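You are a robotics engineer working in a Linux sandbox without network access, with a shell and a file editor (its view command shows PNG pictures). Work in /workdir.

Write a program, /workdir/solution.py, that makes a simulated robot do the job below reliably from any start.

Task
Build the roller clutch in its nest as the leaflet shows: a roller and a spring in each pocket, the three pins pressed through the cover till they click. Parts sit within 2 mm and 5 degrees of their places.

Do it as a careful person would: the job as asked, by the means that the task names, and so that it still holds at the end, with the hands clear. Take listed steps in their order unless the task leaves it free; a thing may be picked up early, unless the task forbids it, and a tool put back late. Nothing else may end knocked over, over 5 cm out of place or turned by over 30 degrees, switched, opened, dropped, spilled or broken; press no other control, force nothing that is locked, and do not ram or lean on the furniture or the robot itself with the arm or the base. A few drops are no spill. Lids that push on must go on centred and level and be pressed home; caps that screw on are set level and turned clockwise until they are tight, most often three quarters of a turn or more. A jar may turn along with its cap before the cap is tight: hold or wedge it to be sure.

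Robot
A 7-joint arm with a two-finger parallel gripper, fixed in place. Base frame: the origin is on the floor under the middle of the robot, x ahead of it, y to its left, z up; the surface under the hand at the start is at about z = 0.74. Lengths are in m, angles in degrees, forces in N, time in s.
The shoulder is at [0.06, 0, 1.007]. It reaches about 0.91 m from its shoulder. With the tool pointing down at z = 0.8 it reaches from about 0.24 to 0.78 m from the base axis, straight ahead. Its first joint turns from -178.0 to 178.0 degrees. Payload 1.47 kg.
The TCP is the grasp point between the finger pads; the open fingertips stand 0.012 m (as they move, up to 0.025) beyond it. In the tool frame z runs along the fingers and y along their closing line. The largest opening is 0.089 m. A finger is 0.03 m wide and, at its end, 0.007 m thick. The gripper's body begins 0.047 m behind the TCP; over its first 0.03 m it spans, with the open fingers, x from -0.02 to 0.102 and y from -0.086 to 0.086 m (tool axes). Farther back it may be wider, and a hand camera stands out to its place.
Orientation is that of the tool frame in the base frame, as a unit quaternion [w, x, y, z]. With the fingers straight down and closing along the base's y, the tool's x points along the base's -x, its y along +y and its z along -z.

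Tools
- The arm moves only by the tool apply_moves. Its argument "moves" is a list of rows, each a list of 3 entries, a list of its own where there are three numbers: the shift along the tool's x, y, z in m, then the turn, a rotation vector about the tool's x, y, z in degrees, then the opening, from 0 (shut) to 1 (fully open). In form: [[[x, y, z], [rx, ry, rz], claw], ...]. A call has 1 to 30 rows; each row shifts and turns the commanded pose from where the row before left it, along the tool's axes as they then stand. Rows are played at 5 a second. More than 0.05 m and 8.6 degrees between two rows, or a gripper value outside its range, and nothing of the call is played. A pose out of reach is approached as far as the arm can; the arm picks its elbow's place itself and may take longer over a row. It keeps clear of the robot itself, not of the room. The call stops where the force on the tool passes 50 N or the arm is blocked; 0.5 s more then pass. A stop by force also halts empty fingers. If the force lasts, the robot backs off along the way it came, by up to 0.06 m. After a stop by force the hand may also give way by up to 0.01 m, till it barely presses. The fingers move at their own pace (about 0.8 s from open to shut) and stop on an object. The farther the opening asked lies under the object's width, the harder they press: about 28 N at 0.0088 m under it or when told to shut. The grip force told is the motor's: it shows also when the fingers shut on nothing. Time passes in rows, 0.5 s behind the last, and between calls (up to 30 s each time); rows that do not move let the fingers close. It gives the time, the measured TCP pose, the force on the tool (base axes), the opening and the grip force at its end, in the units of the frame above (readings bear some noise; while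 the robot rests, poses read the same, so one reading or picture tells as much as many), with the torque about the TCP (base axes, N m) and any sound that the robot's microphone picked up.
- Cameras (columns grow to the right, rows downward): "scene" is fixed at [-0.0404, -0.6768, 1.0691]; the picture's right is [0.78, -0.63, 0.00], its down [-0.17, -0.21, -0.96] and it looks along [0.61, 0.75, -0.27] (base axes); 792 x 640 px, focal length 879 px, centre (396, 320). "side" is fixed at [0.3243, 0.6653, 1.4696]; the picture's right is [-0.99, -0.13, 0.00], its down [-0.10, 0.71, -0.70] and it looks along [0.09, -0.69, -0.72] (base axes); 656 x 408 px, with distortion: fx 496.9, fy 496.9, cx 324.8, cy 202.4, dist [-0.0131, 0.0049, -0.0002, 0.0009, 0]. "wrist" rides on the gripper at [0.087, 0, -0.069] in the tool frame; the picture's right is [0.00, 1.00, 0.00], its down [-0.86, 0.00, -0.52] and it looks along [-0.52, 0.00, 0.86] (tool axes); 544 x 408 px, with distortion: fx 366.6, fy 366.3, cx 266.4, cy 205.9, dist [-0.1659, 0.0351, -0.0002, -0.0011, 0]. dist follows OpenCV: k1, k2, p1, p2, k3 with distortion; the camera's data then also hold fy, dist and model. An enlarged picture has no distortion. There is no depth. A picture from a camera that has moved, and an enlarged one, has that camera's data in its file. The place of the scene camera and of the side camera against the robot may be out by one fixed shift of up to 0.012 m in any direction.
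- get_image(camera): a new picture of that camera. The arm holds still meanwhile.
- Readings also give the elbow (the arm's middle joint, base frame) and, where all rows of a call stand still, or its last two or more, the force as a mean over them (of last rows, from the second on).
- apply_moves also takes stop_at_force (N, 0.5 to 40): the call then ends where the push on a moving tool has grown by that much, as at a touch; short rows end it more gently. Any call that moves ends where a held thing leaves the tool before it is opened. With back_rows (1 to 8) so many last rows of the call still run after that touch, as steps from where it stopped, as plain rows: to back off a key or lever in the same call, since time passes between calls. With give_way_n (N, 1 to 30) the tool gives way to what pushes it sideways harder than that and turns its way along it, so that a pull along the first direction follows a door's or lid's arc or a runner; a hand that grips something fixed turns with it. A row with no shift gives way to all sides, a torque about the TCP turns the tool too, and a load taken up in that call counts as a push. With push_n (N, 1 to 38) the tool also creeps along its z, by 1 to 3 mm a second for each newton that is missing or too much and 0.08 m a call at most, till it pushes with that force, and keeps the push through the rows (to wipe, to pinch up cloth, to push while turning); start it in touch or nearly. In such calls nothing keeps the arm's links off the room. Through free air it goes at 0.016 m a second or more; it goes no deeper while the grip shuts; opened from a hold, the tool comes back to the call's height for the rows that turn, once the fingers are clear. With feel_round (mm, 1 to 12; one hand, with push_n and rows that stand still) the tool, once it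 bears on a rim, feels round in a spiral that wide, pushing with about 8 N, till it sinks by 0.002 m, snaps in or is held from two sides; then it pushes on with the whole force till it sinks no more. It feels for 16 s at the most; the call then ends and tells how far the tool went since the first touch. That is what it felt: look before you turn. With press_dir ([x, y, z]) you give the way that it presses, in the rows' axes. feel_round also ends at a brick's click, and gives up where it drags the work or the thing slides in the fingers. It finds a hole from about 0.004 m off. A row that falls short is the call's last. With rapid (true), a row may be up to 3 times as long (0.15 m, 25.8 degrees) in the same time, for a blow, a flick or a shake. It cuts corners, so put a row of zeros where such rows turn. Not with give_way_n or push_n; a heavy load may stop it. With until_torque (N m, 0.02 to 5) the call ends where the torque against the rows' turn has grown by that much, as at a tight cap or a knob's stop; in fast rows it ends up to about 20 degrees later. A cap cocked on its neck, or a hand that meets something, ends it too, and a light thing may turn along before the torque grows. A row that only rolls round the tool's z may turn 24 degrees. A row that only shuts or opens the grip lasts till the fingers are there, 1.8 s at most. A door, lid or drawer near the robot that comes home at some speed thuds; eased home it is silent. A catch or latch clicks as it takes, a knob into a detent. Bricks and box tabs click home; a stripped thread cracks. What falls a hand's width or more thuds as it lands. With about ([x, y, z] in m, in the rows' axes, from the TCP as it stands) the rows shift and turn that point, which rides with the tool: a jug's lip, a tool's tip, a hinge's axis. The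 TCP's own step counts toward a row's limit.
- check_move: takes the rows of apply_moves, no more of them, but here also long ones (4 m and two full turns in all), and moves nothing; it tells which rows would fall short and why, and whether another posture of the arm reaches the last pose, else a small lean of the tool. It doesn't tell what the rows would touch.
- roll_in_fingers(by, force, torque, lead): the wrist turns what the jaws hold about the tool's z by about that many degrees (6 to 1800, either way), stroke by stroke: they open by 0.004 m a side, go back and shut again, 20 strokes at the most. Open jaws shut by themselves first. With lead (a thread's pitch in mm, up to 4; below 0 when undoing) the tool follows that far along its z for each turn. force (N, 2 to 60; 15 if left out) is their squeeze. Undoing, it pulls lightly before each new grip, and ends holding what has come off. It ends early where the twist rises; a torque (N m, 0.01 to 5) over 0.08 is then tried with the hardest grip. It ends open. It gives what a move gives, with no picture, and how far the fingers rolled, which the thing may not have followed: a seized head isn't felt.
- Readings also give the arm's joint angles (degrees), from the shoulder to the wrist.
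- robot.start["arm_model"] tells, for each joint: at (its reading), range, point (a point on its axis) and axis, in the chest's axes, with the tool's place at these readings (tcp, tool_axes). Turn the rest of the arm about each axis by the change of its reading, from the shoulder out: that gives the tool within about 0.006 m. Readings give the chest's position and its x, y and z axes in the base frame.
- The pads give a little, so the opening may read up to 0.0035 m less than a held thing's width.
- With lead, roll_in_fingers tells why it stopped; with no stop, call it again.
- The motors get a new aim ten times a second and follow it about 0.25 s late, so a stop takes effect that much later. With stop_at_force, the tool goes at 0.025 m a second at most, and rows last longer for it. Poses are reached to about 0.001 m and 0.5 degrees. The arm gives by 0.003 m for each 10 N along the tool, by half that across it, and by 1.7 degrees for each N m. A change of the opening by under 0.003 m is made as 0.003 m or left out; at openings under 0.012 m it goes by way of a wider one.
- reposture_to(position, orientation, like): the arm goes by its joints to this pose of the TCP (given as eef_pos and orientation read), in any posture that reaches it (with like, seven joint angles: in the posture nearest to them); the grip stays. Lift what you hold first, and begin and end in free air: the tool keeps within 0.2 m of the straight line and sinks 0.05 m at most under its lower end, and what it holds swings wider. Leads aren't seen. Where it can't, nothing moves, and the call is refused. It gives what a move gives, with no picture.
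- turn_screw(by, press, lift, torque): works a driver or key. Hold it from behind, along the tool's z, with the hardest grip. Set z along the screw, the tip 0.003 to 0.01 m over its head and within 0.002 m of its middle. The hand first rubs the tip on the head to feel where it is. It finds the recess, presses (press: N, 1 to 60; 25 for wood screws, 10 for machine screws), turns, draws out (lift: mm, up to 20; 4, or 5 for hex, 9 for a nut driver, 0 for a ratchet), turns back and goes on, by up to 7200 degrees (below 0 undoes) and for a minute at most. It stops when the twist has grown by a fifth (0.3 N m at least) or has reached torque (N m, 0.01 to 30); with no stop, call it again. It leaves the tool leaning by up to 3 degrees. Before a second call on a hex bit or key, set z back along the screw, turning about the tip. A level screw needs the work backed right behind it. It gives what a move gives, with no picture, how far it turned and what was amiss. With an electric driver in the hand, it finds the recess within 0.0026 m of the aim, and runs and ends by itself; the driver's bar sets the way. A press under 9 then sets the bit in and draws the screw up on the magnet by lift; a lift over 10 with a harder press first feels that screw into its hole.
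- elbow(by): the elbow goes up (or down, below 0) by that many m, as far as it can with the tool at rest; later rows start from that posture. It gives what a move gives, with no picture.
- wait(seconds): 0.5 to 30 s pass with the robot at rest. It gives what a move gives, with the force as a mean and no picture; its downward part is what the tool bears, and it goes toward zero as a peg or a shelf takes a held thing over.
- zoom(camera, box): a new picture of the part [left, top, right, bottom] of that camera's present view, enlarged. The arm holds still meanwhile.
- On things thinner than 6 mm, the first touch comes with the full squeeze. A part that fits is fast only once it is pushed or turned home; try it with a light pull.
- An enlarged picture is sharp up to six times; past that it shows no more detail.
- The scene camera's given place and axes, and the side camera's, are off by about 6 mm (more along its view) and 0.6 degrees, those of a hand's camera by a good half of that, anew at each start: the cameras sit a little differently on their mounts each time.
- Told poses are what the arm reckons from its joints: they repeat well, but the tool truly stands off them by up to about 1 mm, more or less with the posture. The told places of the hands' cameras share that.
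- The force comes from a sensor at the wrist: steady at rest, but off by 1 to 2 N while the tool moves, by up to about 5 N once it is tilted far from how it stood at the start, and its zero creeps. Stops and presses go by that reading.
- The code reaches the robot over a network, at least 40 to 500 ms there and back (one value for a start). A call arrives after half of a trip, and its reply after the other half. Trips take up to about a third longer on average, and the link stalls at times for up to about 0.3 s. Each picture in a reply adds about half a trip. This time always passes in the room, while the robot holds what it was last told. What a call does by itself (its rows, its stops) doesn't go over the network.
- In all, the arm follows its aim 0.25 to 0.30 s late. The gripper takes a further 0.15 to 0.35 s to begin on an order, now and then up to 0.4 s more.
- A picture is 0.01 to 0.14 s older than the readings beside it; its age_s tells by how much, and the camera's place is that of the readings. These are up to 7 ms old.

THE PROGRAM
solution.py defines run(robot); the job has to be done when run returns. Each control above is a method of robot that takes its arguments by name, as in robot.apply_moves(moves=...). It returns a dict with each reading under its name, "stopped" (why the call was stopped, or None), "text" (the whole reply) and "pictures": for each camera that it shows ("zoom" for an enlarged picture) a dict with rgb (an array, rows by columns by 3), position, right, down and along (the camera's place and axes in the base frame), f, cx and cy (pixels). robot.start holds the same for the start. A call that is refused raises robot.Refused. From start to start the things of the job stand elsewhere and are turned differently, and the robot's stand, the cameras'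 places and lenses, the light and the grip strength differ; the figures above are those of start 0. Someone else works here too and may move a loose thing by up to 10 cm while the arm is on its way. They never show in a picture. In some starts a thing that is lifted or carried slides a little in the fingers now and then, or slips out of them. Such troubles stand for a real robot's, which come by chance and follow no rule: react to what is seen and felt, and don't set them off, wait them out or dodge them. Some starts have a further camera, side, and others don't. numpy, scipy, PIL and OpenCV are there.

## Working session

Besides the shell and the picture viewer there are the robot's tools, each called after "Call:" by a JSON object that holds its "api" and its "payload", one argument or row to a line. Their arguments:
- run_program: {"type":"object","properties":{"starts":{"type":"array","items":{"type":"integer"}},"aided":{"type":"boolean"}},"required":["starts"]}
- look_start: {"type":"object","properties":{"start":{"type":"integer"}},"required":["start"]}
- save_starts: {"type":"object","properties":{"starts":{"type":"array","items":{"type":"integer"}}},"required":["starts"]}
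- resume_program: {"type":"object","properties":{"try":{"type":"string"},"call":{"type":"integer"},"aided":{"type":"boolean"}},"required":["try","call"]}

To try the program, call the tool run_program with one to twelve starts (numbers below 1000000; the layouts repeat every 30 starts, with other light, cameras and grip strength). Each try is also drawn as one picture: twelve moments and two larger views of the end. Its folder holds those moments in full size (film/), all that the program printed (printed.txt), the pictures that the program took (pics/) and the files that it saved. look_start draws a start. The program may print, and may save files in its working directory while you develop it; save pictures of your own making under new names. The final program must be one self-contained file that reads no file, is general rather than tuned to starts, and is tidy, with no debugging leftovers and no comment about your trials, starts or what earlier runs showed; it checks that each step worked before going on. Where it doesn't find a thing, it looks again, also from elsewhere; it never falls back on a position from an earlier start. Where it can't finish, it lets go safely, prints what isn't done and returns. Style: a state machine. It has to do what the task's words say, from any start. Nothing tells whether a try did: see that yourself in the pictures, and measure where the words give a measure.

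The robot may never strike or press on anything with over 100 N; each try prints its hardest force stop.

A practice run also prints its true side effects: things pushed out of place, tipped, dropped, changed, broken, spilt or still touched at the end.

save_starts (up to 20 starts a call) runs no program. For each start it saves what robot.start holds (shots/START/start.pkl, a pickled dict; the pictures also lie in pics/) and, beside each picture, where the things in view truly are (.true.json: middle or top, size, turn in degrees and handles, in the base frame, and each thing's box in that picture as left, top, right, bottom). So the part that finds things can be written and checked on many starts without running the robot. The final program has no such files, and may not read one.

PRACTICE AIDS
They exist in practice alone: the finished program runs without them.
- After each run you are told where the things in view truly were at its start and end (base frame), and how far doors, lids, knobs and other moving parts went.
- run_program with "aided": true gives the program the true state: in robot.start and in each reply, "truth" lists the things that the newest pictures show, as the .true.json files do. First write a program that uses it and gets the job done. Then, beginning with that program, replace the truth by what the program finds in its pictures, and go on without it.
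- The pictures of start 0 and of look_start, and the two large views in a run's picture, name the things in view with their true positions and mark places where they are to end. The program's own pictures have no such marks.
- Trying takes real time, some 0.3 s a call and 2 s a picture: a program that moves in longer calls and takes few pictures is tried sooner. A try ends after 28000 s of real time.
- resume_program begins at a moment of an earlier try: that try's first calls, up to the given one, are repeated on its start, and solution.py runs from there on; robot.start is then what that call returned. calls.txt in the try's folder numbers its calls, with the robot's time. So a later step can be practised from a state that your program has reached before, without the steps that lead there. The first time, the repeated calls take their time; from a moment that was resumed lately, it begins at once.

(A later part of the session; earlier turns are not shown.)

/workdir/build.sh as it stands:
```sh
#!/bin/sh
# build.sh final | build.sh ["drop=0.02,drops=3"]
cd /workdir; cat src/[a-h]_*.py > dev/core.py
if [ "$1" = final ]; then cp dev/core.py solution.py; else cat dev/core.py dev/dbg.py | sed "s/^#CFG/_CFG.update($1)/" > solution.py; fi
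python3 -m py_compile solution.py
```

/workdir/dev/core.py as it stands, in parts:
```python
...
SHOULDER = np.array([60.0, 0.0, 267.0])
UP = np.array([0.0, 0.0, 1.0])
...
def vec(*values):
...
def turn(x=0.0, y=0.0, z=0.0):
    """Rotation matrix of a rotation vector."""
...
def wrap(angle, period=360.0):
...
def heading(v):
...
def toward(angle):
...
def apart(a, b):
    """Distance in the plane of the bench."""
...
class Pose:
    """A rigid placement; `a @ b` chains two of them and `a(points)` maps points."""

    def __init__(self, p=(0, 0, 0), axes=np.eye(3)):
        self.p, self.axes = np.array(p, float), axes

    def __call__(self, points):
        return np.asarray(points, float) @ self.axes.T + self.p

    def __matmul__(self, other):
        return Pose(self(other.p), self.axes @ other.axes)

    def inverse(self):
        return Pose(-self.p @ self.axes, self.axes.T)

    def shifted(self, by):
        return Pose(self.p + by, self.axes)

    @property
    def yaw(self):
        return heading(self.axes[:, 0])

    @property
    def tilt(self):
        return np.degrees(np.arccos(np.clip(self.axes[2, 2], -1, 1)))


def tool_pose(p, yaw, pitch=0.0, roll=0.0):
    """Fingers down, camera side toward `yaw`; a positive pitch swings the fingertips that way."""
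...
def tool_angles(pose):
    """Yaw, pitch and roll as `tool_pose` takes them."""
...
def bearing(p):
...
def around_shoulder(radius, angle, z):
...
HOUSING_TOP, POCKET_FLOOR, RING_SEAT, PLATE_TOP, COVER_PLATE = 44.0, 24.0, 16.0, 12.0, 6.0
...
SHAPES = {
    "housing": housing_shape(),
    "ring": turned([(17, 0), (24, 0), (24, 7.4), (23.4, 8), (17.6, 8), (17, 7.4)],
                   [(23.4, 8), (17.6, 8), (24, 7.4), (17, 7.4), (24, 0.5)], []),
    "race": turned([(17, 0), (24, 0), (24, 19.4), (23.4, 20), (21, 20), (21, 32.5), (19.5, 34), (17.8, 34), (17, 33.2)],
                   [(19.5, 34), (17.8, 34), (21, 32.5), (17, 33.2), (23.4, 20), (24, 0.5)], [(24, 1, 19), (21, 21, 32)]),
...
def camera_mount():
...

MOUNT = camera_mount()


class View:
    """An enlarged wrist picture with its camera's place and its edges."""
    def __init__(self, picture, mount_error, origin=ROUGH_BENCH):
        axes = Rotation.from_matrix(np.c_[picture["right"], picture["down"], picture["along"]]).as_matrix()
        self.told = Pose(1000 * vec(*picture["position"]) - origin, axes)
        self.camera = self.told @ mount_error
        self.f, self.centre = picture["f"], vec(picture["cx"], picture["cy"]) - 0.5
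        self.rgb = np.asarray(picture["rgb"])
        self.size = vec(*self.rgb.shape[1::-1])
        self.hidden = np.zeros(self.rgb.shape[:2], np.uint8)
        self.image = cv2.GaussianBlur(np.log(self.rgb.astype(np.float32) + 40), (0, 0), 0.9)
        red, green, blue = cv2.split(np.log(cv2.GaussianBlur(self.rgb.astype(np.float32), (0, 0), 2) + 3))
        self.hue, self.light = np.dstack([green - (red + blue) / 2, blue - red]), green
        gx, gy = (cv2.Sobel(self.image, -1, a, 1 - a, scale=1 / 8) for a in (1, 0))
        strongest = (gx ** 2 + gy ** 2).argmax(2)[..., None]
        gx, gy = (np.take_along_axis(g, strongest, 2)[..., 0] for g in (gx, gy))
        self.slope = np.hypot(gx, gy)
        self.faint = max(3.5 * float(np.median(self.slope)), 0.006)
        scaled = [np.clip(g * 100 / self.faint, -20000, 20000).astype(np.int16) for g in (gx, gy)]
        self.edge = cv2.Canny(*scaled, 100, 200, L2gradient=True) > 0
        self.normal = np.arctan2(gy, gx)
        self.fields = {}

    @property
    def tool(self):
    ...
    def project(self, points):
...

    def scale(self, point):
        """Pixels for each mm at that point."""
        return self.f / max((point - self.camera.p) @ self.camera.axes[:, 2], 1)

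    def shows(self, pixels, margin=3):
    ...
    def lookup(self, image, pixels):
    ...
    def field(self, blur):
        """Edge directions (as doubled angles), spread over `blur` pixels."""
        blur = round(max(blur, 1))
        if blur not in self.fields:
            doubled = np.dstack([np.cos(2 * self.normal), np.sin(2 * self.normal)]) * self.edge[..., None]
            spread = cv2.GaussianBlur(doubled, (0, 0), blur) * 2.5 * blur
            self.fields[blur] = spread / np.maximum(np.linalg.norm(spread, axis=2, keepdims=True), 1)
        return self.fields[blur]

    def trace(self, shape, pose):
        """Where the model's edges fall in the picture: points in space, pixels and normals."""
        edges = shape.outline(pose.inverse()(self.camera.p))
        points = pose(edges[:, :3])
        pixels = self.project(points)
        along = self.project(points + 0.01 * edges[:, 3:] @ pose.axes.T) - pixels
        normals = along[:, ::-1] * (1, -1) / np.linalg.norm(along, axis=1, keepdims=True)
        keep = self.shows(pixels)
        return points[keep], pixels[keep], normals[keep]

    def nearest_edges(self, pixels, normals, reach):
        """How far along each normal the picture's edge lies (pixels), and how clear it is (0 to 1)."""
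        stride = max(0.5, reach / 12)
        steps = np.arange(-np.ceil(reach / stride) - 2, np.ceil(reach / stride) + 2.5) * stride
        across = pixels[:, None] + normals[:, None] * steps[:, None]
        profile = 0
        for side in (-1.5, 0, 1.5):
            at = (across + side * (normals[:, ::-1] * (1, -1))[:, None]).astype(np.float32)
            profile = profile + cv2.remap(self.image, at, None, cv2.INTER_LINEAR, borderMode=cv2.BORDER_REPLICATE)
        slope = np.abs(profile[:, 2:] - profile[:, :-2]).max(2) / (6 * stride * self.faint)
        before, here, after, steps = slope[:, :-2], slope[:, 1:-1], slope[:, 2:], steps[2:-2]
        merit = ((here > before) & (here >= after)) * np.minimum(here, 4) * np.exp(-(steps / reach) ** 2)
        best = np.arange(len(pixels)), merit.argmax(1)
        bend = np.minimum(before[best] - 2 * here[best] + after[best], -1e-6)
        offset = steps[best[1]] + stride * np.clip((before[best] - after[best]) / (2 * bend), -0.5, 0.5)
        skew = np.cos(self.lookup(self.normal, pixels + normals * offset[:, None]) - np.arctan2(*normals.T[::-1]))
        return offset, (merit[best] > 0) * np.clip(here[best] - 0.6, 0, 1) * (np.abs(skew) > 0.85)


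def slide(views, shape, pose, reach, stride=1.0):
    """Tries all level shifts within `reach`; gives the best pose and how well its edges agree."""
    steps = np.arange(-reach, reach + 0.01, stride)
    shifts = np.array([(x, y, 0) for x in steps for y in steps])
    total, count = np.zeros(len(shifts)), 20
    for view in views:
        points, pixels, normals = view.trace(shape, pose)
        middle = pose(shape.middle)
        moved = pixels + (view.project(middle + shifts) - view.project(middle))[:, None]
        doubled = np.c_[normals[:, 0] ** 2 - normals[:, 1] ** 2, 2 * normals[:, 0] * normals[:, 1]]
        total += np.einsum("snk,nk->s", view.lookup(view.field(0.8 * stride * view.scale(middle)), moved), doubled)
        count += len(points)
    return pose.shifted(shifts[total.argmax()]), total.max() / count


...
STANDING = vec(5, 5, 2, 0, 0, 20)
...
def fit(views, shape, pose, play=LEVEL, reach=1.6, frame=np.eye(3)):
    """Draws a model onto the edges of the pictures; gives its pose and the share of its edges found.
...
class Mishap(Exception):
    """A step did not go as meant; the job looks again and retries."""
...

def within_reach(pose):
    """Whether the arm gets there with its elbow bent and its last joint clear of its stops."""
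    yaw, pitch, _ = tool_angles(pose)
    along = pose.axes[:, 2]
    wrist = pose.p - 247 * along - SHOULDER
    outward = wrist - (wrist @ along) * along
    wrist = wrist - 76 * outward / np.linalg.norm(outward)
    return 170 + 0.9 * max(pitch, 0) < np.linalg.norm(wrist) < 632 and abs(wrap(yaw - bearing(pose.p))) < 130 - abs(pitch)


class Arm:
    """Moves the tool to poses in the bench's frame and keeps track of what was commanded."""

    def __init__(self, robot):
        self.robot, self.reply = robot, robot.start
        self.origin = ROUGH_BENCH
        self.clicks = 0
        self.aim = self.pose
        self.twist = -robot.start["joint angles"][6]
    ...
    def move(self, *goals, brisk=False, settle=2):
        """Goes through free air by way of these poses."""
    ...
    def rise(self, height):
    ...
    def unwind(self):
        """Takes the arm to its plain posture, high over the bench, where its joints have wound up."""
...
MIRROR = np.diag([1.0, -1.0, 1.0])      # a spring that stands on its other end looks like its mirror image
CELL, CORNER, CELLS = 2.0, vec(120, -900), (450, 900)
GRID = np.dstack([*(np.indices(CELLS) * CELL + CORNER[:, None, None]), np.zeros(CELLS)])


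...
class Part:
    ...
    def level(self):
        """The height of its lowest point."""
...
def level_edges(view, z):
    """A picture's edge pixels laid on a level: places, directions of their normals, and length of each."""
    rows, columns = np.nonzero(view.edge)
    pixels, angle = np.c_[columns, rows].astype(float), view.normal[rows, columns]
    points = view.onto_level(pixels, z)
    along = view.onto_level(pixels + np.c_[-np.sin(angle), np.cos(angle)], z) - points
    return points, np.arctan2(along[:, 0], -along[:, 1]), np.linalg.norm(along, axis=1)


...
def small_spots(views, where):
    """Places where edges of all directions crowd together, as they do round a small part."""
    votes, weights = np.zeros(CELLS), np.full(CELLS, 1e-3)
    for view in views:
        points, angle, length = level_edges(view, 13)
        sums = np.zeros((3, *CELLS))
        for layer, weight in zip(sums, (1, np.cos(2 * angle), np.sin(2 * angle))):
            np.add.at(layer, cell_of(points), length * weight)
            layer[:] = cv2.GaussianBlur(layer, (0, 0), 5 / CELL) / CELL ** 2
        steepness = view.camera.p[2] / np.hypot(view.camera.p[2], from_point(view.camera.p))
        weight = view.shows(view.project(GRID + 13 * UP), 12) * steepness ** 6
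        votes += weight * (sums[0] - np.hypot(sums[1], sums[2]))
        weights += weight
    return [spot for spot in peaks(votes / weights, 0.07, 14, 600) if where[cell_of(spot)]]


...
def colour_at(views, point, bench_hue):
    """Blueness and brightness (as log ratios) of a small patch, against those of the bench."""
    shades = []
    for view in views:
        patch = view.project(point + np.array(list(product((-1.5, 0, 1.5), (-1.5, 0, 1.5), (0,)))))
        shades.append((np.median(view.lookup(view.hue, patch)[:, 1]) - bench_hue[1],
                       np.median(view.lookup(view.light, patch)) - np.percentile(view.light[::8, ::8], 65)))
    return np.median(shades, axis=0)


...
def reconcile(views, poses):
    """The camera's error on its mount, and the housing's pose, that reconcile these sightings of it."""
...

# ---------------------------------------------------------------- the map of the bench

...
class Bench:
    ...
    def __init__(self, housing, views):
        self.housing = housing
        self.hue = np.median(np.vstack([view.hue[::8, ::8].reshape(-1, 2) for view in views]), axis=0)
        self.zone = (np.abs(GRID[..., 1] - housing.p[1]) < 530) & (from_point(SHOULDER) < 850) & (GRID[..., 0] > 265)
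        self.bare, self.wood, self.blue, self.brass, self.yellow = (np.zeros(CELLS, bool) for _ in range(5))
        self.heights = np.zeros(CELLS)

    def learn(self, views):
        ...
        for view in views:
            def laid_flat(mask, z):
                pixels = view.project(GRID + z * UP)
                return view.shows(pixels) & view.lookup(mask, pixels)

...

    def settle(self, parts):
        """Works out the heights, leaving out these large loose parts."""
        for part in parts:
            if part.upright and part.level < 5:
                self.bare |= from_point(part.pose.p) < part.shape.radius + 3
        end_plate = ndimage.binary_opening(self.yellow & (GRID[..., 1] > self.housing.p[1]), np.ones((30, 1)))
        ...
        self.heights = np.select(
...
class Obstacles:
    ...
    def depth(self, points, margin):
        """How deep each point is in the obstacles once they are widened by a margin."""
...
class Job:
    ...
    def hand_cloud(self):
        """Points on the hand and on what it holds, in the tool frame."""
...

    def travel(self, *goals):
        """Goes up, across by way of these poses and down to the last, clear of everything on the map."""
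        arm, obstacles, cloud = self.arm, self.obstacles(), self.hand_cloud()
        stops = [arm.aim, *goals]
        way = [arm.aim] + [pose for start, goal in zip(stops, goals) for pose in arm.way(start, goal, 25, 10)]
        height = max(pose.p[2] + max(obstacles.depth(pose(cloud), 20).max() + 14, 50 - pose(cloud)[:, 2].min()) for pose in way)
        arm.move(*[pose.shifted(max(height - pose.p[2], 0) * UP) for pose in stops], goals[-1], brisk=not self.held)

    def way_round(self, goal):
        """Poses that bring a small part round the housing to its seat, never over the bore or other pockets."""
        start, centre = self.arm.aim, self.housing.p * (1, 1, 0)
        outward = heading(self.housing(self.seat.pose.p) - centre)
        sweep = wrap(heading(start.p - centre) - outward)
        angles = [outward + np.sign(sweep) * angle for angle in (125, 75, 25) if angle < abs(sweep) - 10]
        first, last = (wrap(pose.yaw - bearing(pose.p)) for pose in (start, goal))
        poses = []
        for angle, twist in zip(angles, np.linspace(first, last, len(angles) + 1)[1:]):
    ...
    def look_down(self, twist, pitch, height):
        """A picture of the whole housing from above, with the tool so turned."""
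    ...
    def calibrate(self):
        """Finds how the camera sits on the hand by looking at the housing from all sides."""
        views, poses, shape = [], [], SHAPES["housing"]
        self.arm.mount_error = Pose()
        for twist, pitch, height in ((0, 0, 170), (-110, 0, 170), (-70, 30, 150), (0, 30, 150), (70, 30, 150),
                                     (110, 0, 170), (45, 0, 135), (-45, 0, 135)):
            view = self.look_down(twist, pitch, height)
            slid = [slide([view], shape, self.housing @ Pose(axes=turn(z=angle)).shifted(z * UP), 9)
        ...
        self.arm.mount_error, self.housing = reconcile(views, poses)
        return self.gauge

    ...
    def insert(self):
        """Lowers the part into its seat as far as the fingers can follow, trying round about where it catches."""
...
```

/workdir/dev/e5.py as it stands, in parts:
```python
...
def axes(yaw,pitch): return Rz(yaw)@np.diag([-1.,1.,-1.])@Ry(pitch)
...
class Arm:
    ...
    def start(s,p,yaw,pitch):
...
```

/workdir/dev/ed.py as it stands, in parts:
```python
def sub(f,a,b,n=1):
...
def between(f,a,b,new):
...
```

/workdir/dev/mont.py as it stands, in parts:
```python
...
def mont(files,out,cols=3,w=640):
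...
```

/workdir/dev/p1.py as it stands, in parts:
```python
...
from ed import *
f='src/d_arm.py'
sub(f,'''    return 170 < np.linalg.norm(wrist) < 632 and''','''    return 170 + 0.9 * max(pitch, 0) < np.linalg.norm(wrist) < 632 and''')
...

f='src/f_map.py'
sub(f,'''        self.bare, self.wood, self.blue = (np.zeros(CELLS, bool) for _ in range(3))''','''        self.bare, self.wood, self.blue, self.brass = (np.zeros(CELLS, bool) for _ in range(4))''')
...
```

View /workdir/pics/a.png

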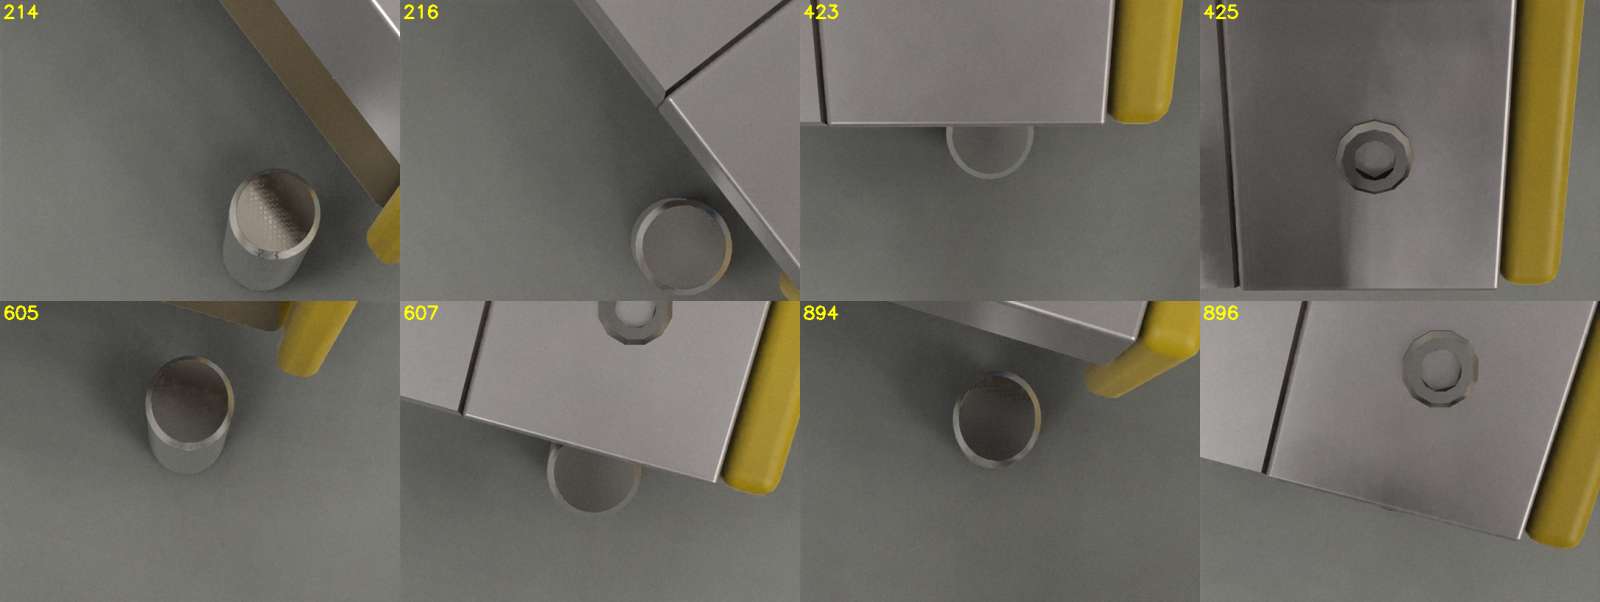

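```bash
cd /workdir && cp -r src src_v4 && cat dev/ed.py && python3 - <<'E'
import sys; sys.path.insert(0,'dev')
from ed import *
# ---------- memory and speed
f='src/c_vision.py'
between(f,'        self.rgb = np.asarray(picture["rgb"])','    @property\n    def tool','''        self.rgb = np.asarray(picture["rgb"])
        self.size = vec(*self.rgb.shape[1::-1])
        self.hidden = np.zeros(self.rgb.shape[:2], np.uint8)
        red, green, blue = cv2.split(np.log(cv2.GaussianBlur(self.rgb.astype(np.float32), (0, 0), 2) + 3))
        self.hue, self.light = np.float16(np.dstack([green - (red + blue) / 2, blue - red])), np.float16(green)
        image = 4000 * cv2.GaussianBlur(np.log(self.rgb.astype(np.float32) + 40), (0, 0), 0.9)
        gx, gy = (cv2.Sobel(image, -1, a, 1 - a, scale=1 / 8) for a in (1, 0))
        strongest = (gx ** 2 + gy ** 2).argmax(2)[..., None]
        gx, gy = (np.take_along_axis(g, strongest, 2)[..., 0] for g in (gx, gy))
        slope = np.hypot(gx, gy)
        self.faint = max(3.5 * float(np.median(slope)), 24)
        self.even = (slope < max(120, 2.5 * self.faint)) & (self.rgb.max(2) < 254)
        scaled = [np.clip(g * 100 / self.faint, -20000, 20000).astype(np.int16) for g in (gx, gy)]
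        self.edge = cv2.Canny(*scaled, 100, 200, L2gradient=True) > 0
        self.image, self.normal, self.fields = np.int16(image), np.float16(np.arctan2(gy, gx)), {}

''')
sub(f,'''    def scale(self, point):''','''    def laid_flat(self, mask, z, margin=3):
        """The cells of the map where a mask of this picture falls on that level."""
        inside = np.zeros_like(self.hidden)
        inside[margin:-margin, margin:-margin] = (mask & (self.hidden == 0))[margin:-margin, margin:-margin]
        lens = np.array([(self.f, 0, self.centre[0]), (0, self.f, self.centre[1]), (0, 0, 1)])
        plane = np.c_[(0, CELL, 0), (CELL, 0, 0), GRID[0, 0] + z * UP - self.camera.p]
        flags = cv2.INTER_NEAREST | cv2.WARP_INVERSE_MAP
        return cv2.warpPerspective(inside, lens @ self.camera.axes.T @ plane, CELLS[::-1], flags=flags) > 0

    def scale(self, point):''')
between(f,'        if blur not in self.fields:','    def trace(','''        if blur not in self.fields:
            angle = 2 * np.float32(self.normal)
            spread = cv2.GaussianBlur(np.dstack([np.cos(angle), np.sin(angle)]) * self.edge[..., None], (0, 0), blur) * 2.5 * blur
            self.fields[blur] = np.int8(100 * spread / np.maximum(np.linalg.norm(spread, axis=2, keepdims=True), 1))
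        return self.fields[blur]

''')
sub(f,'"""Edge directions (as doubled angles), spread over `blur` pixels."""','"""Edge directions (as doubled angles, in hundredths), spread over `blur` pixels."""')
sub(f,'profile = 0\n','profile = 0.0\n')
sub(f,'profile = profile + cv2.remap(self.image, at, None, cv2.INTER_LINEAR, borderMode=cv2.BORDER_REPLICATE)','profile = profile + cv2.remap(self.image, at, None, cv2.INTER_LINEAR, borderMode=cv2.BORDER_REPLICATE)')
sub(f,'total.max() / count','total.max() / count / 100')
sub(f,'''MOUNT = camera_mount()
''','''MOUNT = camera_mount()
CELL, CORNER, CELLS = 2.0, vec(120, -900), (450, 900)      # the map of the bench
GRID = np.dstack([*(np.indices(CELLS) * CELL + CORNER[:, None, None]), np.zeros(CELLS)])
''')
f='src/e_find.py'
sub(f,'''CELL, CORNER, CELLS = 2.0, vec(120, -900), (450, 900)
GRID = np.dstack([*(np.indices(CELLS) * CELL + CORNER[:, None, None]), np.zeros(CELLS)])
''','')
sub(f,'view.normal[rows, columns]','view.normal[rows, columns].astype(float)')
sub(f,'view.shows(view.project(GRID + 13 * UP), 12) * steepness ** 6','view.laid_flat(True, 13, 12) * steepness ** 6')
sub(f,'''        shades.append((np.median(view.lookup(view.hue, patch)[:, 1]) - bench_hue[1],
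                       np.median(view.lookup(view.light, patch)) - np.percentile(view.light[::8, ::8], 65)))''','''        shades.append((float(np.median(view.lookup(view.hue, patch)[:, 1])) - bench_hue[1],
                       float(np.median(view.lookup(view.light, patch))) - np.percentile(np.float32(view.light[::8, ::8]), 65)))''')
f='src/f_map.py'
sub(f,'np.median(np.vstack([view.hue[::8, ::8].reshape(-1, 2) for view in views]), axis=0)','np.median(np.float32([view.hue[::8, ::8] for view in views]).reshape(-1, 2), axis=0)')
between(f,'            def laid_flat(mask, z):','    def settle(','''            greenness, blueness = cv2.split(cv2.blur(np.float32(view.hue) - self.hue, (5, 5)))
            bare = view.even & (np.abs(greenness) < 0.017) & (np.abs(blueness) < 0.04)
            self.bare |= view.laid_flat(cv2.morphologyEx(np.uint8(bare), cv2.MORPH_OPEN, np.ones((7, 7), np.uint8)) > 0, 0)
            self.wood |= view.laid_flat((blueness < -0.25) & (blueness > -0.8), PLATE_TOP)
            self.blue |= view.laid_flat(blueness > 0.4, PLATE_TOP)
            self.brass |= view.laid_flat(blueness < -0.6, self.POST_HEIGHT)
            yellow = ndimage.binary_dilation((greenness > 0.22) & (blueness < -0.7), iterations=3)
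            self.yellow |= view.laid_flat(yellow, 3) & view.laid_flat(yellow, self.CONVEYOR_HEIGHT - 10)

''')
# ---------- calibration
sub(f,'''# ---------------------------------------------------------------- the map of the bench''','''def sight_mount(views, housing):
    """The camera's error on its mount and the housing's pose, from pictures of the housing from all sides."""
    shape, error = SHAPES["housing"], Pose()
    for reach, angles, heights in ((11, (-3, 0, 3), (-8, -4, 0, 4, 8)), (3, (0, 60), (0,))):
        starts = [housing @ Pose(z * UP, turn(z=angle)) for angle, z in product(angles, heights)]
        sightings = []
        for view in views:
            view.camera = view.told @ error
            pose = max((slide([view], shape, start, reach) for start in starts), key=lambda trial: trial[1])[0]
            pose, score = fit([view], shape, fit([view], shape, pose, STANDING, 2.5)[0], STANDING, 1.0)
            sightings += [(view, pose)] * int(score > 0.4)
        sightings = max(([(view, pose) for view, pose in sightings if abs(wrap(pose.yaw - start.yaw)) < 6] for start in starts),
                        key=len)
        if len(sightings) < len(views) - 2:
            raise Mishap("the housing is not clearly seen")
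        error, housing = reconcile(*zip(*sightings))
    return error, housing


# ---------------------------------------------------------------- the map of the bench''')
f='src/h_job.py'
between(f,'        views, poses, shape = [], [], SHAPES["housing"]','        return self.gauge','''        self.arm.mount_error = Pose()
        stands = ((0, 10, 165), (-110, 0, 170), (-70, 30, 150), (-45, 0, 135), (45, 0, 135), (70, 30, 150), (110, 0, 170))
        self.arm.mount_error, self.housing = sight_mount([self.look_down(*stand) for stand in stands], self.housing)
''')
# ---------- kinematics
f='src/d_arm.py'
between(f,'def within_reach(pose):','class Arm:','''def posture(pose):
    """The distance from shoulder to wrist, and the sizes of the three wrist angles, for a pose with the elbow up."""
    upper_arm, forearm, along = 297.7, 351.2, pose.axes[:, 2]
    ahead = toward(bearing(pose.p)) - 0.7 * UP
    for _ in range(5):
        crank = ahead - (ahead @ along) * along
        wrist = pose.p - 247 * along - 76 * crank / np.linalg.norm(crank) - SHOULDER
        span = np.linalg.norm(wrist)
        bend = np.arccos(np.clip((span ** 2 + forearm ** 2 - upper_arm ** 2) / (2 * span * forearm), -1, 1))
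        slope = np.arcsin(wrist[2] / span) - bend - np.radians(12.75)
        ahead = np.cos(slope) * toward(heading(wrist)) + np.sin(slope) * UP
    hinge = np.cross(ahead, along) / np.linalg.norm(np.cross(ahead, along))
    cosines = vec(hinge @ toward(heading(wrist) + 90), ahead @ along, -hinge @ pose.axes[:, 1])
    return span, *np.degrees(np.arccos(np.clip(cosines, -1, 1)))


def within_reach(pose):
    """Whether the arm gets there with its elbow and its wrist bent and its joints clear of their stops."""
    span, fifth, sixth, seventh = posture(pose)
    return 215 < span < 632 and fifth < 110 and sixth > 14 and seventh < 148


''')
E
./build.sh && python3 - <<'E'
import sys,re,glob; sys.path.insert(0,'/workdir/dev')
from core import *
np.set_printoptions(precision=0,suppress=True,linewidth=200)
print(np.array(posture(tool_pose((533.9,133,88.5),bearing(vec(568,69,0))-70,30))),'vs J[42,17,-17,123,-36,44,115]')
print(np.array(posture(tool_pose((546.4,37.1,87.4),bearing(vec(568,-30,0))-70,30))),'vs J[17,16,-2,124,-41,47,119]')
for pitch in (63,54,40,30,20,10,0,-27,-35):
    print('pitch',pitch)
    for r in (330,400,470,540,610,680,730):
        print('  ',r,''.join('#' if within_reach(tool_pose(around_shoulder(r,0,28),t,pitch)) else '.' for t in range(0,181,10)),end='')
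    print()
E
```

```text
def sub(f,a,b,n=1):
    f='/workdir/'+f; s=open(f).read(); assert a in s,(f,a); open(f,'w').write(s.replace(a,b) if n==0 else s.replace(a,b,n))
def between(f,a,b,new):
    f='/workdir/'+f; s=open(f).read(); i=s.index(a); j=s.index(b,i+1) if b else len(s); open(f,'w').write(s[:i]+new+s[j:])
[419.  42.  48. 120.] vs J[42,17,-17,123,-36,44,115]
[414.  43.  48. 120.] vs J[17,16,-2,124,-41,47,119]
pitch 63
   330 ...................   400 ...................   470 ...................   540 .......######......   610 .....######........   680 ....#####..........   730 ....####...........
pitch 54
   330 ...................   400 ...................   470 ...................   540 .....########......   610 ....#######........   680 ....#####..........   730 ...#####...........
pitch 40
   330 ...................   400 ....######.........   470 ....########.......   540 ...##########......   610 ...#########.......   680 ...#######.........   730 ...#####...........
pitch 30
   330 ....#######........   400 ....########.......   470 ...##########......   540 ...###########.....   610 ...###########.....   680 ...#######.........   730 ..######...........
pitch 20
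   330 .....########......   400 .....########......   470 ....##########.....   540 ...###########.....   610 ..############.....   680 ###########........   730 ########...........
pitch 10
   330 .....#########.....   400 ...###########.....   470 ##############.....   540 ###############....   610 ###############....   680 #############......   730 ######.............
pitch 0
   330 ###############....   400 ###############....   470 ###############....   540 ###############....   610 ###############....   680 ###############....   730 ...................
pitch -27
   330 ###############....   400 ###############....   470 ###############....   540 ###############....   610 ....############...   680 .........########..   730 ...........######..
pitch -35
   330 ###############....   400 ###############....   470 ################...   540 ################...   610 ......##########...   680 .........#######...   730 ...........#####...
```

```bash
cd /workdir && python3 - <<'E'
import sys; sys.path.insert(0,'dev')
from ed import *
f='src/d_arm.py'
sub(f,'seventh < 148','seventh < 130 + 0.4 * pose.shifted(0).slant')
sub(f,'seventh < 130 + 0.4 * pose.shifted(0).slant','seventh < 130 + 0.4 * (180 - pose.tilt)')
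sub(f,'''class Arm:''','''def drawn_in(pose):
    """A pose near that one from which the arm can swing and twist freely."""
    yaw, pitch, _ = tool_angles(pose)
    radius = np.clip(apart(pose.p, SHOULDER), 340, 540)
    return tool_pose(around_shoulder(radius, bearing(pose.p), pose.p[2]), yaw, np.clip(pitch, -10, 3))


class Arm:''')
f='src/h_job.py'
between(f,'    def travel(self, *goals):','    def way_round(','''    def travel(self, *goals):
        """Goes up, across by way of these poses and down to the last, clear of everything on the map."""
        arm, obstacles, cloud = self.arm, self.obstacles(), self.hand_cloud()
        for stops in ([arm.aim, *goals], [arm.aim, drawn_in(arm.aim), *goals[:-1], drawn_in(goals[-1]), goals[-1]]):
            route, easy = [], True
            for start, goal in zip(stops, stops[1:]):
                way = [start] + arm.way(start, goal, 25, 10)
                height = max(pose.p[2] + max(obstacles.depth(pose(cloud), 20).max() + 14, 50 - pose(cloud)[:, 2].min())
                             for pose in way)
                way = [pose.shifted(max(height - pose.p[2], 0) * UP) for pose in way]
                route, easy = route + [way[0], way[-1]], easy and all(map(within_reach, way[1:-1]))
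            if easy:
                break
        arm.move(*route, goals[-1], brisk=not self.held)

''')
E
./build.sh; cat dev/core.py > solution.py; cat >> solution.py <<'E'

def run(robot):
    a=Arm(robot); a.opening=20
    a.move(tool_pose(around_shoulder(450,0,260),0),brisk=True); a.unwind()
    for r,tw,p in [(540,70,63),(540,-120,63),(470,90,63),(470,-110,63),(610,50,63),(610,-90,63),(680,40,63),(680,-80,63),(540,120,-35),(400,-60,40),(680,20,20),(600,60,67),(400,100,54)]:
        b=-10; g=tool_pose(around_shoulder(r,b,110),b+tw,p)
        try:
            a.unwind(); a.move(drawn_in(a.aim),drawn_in(g).shifted(40*UP),g.shifted(40*UP),brisk=True); a.move(g); j=np.int32(a.reply['joint angles']).tolist()
            a.move(g.shifted(40*UP),drawn_in(g).shifted(40*UP))
            print(r,tw,p,np.int32(posture(g)),j,'back',np.int32(a.reply['joint angles']).tolist())
        except Mishap as e:
            print(r,tw,p,'FAIL',e,a.reply['joint angles']); a.rise(200); a.unwind()
E
```

```text
(no output)
```

Call:
{"api": "run_program", "payload": {
  "starts": [9],
  "aided": true
}}

```text
start 9: the program ran to its end; ended at 103 s after 40 calls; force stops 0; side effects: none; picture: runs/017_start9/film.png
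truly, at the start (base frame, m): clutch roller middle [0.394, 0.244, 0.749], turned -119.0 degrees; accordion spring middle [0.721, 0.29, 0.749], turned 88.0 degrees; clutch roller middle [0.431, 0.274, 0.749], turned 69.0 degrees; accordion spring middle [0.532, 0.456, 0.749], turned 120.0 degrees; clutch roller middle [0.459, 0.436, 0.749], turned 53.0 degrees; accordion spring middle [0.501, 0.17, 0.749], turned -98.0 degrees; clutch roller middle [0.408, 0.137, 0.749], turned 59.0 degrees; accordion spring middle [0.445, 0.352, 0.749], turned 113.0 degrees; clutch roller middle [0.51, 0.103, 0.749], turned -178.0 degrees; accordion spring middle [0.569, 0.038, 0.749], turned -32.0 degrees; clutch roller middle [0.449, -0.041, 0.749], turned 56.0 degrees; accordion spring middle [0.779, 0.162, 0.749], turned 97.0 degrees; bronze thrust ring middle [0.506, -0.139, 0.744], turned -153.0 degrees; inner race middle [0.565, -0.286, 0.757], turned -24.0 degrees; clutch cover middle [0.633, -0.072, 0.748], turned 105.0 degrees; locking pin middle [0.518, -0.06, 0.752], turned -169.0 degrees
truly, at the end (base frame, m): clutch roller middle [0.394, 0.244, 0.749], turned -119.0 degrees; accordion spring middle [0.721, 0.29, 0.749], turned 88.0 degrees; clutch roller middle [0.431, 0.274, 0.749], turned 69.0 degrees; accordion spring middle [0.532, 0.456, 0.749], turned 120.0 degrees; clutch roller middle [0.459, 0.436, 0.749], turned 53.0 degrees; accordion spring middle [0.501, 0.17, 0.749], turned -98.0 degrees; clutch roller middle [0.408, 0.137, 0.749], turned 59.0 degrees; accordion spring middle [0.445, 0.352, 0.749], turned 113.0 degrees; clutch roller middle [0.51, 0.103, 0.749], turned -178.0 degrees; accordion spring middle [0.569, 0.038, 0.749], turned -32.0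 degrees; clutch roller middle [0.449, -0.041, 0.749], turned 56.0 degrees; accordion spring middle [0.779, 0.162, 0.749], turned 97.0 degrees; bronze thrust ring middle [0.506, -0.139, 0.744], turned -153.0 degrees; inner race middle [0.565, -0.286, 0.757], turned -24.0 degrees; clutch cover middle [0.633, -0.072, 0.748], turned 105.0 degrees; locking pin middle [0.518, -0.06, 0.752], turned -169.0 degrees
540 70 63 [458  71  69 139] [-18, 29, -15, 113, 77, 75, -140] back [13, 19, -26, 108, 14, 54, -80]
540 -120 63 [624  40 112 139] [33, 74, -56, 57, 1, 103, 118] back [40, 31, -57, 104, 26, 61, 102]
470 90 63 [467  54  82 144] [-9, 33, -28, 110, 64, 93, -149] back [20, 6, -31, 124, 8, 50, -96]
470 -110 63 [532  42  96 146] [46, 51, -46, 95, -16, 84, 128] back [38, 9, -48, 122, 5, 52, 107]
610 50 63 [459  91  53 136] [-18, 29, -7, 113, 94, 57, -137] back [9, 17, -22, 109, 11, 52, -58]
610 -90 63 [586  57  88 130] [43, 68, -57, 77, -9, 70, 108] back [32, 24, -46, 106, 17, 57, 78]
680 40 63 [500 100  43 132] [-18, 36, -1, 102, 101, 44, -132] back [11, 17, -23, 109, 11, 52, -48]
680 -80 63 [610  62  82 121] [35, 72, -54, 65, -12, 65, 103] back [29, 22, -43, 107, 15, 55, 70]
540 120 -35 [428  53  41  69] [18, 18, -21, 121, -46, 37, -74] back [5, 15, -13, 113, -7, 47, -112]
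400 -60 40 [301  63  43 126] [8, -3, -3, 148, -63, 43, 126] back [12, -8, -20, 139, -7, 47, 66]
680 20 20 [532  13  33  31] [-2, 36, -10, 92, 23, 35, -37] back [7, 16, -19, 110, 8, 51, -26]
600 60 67 [478  83  65 138] [-28, 34, 0, 108, 83, 64, -138] back [1, 17, -13, 108, 8, 53, -66]
400 100 54 [424  43  79 147] [-12, 21, -22, 121, 48, 84, -152] back [0, -6, -12, 137, 1, 49, -102]
```

```bash
cd /workdir && python3 - <<'E'
import sys; sys.path.insert(0,'dev')
from lib import *; from mont import mont
fs=[cv2.imread(f) for f in ['shots/8/pics/000_scene.png','shots/14/pics/000_scene.png','start0/pics/000_side.png'] if cv2.imread(f) is not None]
mont(fs,'pics/b.png',3,520); print(len(fs))
E
```

```text
3
```

View /workdir/pics/b.png

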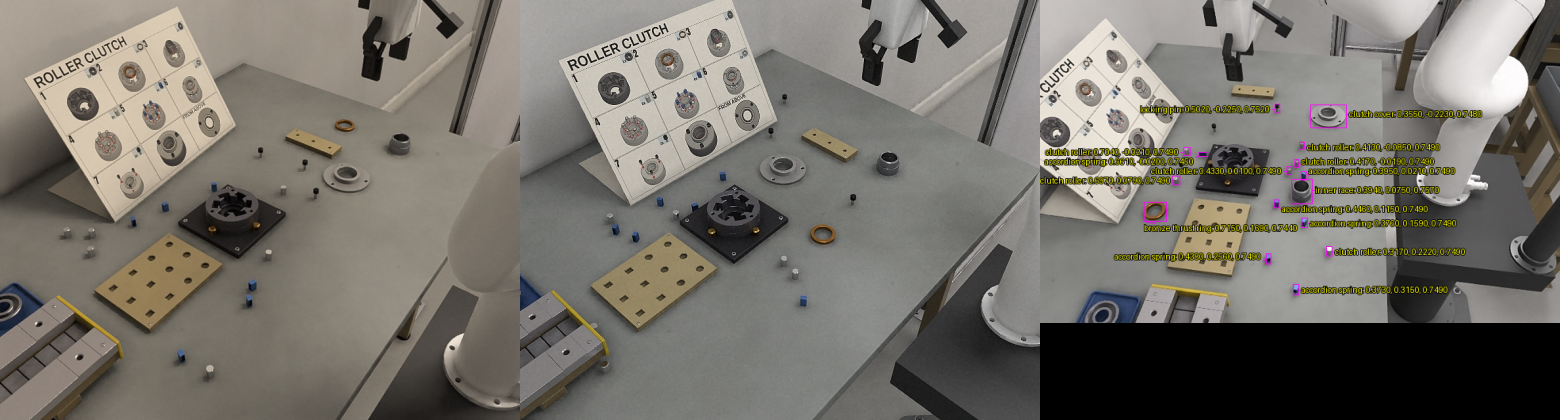

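```bash
cd /workdir && grep -v "^   #" runs/016_start8/log.txt | sed -n 1,32p | cut -c1-210 | grep -E "parts|inspect|grasp|!!"; python3 dev/e7.py 016_start8 016_start15 | cut -c1-250
```

```text
  parts cover [ 462.8 -284.     7.3] y75 t0 s0.54 | race [ 422.1 -455.5   17. ] y0 t0 s0.52 | ring [ 573.4 -466.8    4.7] y120 t3 s0.57 | spring [430.1 259.    9.6] y165 t0 s0.65 | spring [712.   96.1   9.8] y1
  inspect ring [ 571.9 -466.8    4.8] y0 t0 s0.49 foot 0.8 moved [-1.6  0.   0.1] true[ 571. -468.    4.] y-130.0 t0
!! approach Mishap('the ring cannot be grasped where it is')
  parts cover [ 462.7 -284.2    6.8] y75 t0 s0.62 | race [ 421.9 -455.6   16.7] y-0 t0 s0.49 | ring [ 573.1 -467.2    3.2] y0 t0 s0.60 | spring [430.6 258.8  10.2] y165 t0 s0.64 | spring [712.2  96.3  10.4] y16
  inspect ring [ 572.5 -467.2    4.4] y-0 t0 s0.47 foot 0.4 moved [-0.5 -0.1  1.2] true[ 571. -468.    4.] y-130.0 t0
  grasp fit [ 572.52 -467.24   26.02] tw2 pitch0.0 c0.01 o58
016_start8 5+21s true: co54 ra52 ri57 sp65 sp58 sp55 sp55 ro54 sp52 ro52 ro51 pi48 ro47 ro44 sp43 ro42 
   other: pi(657,-236,14)t0:52 pi(479,-186,12)t0:45
   missedTraceback (most recent call last):
  File "/workdir/dev/e7.py", line 7, in <module>
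    V=[view(n) for n in S[0]]; b=Bench(H,V); b.learn(V); k=int(k)
                        ~^^^
IndexError: list index out of range
```

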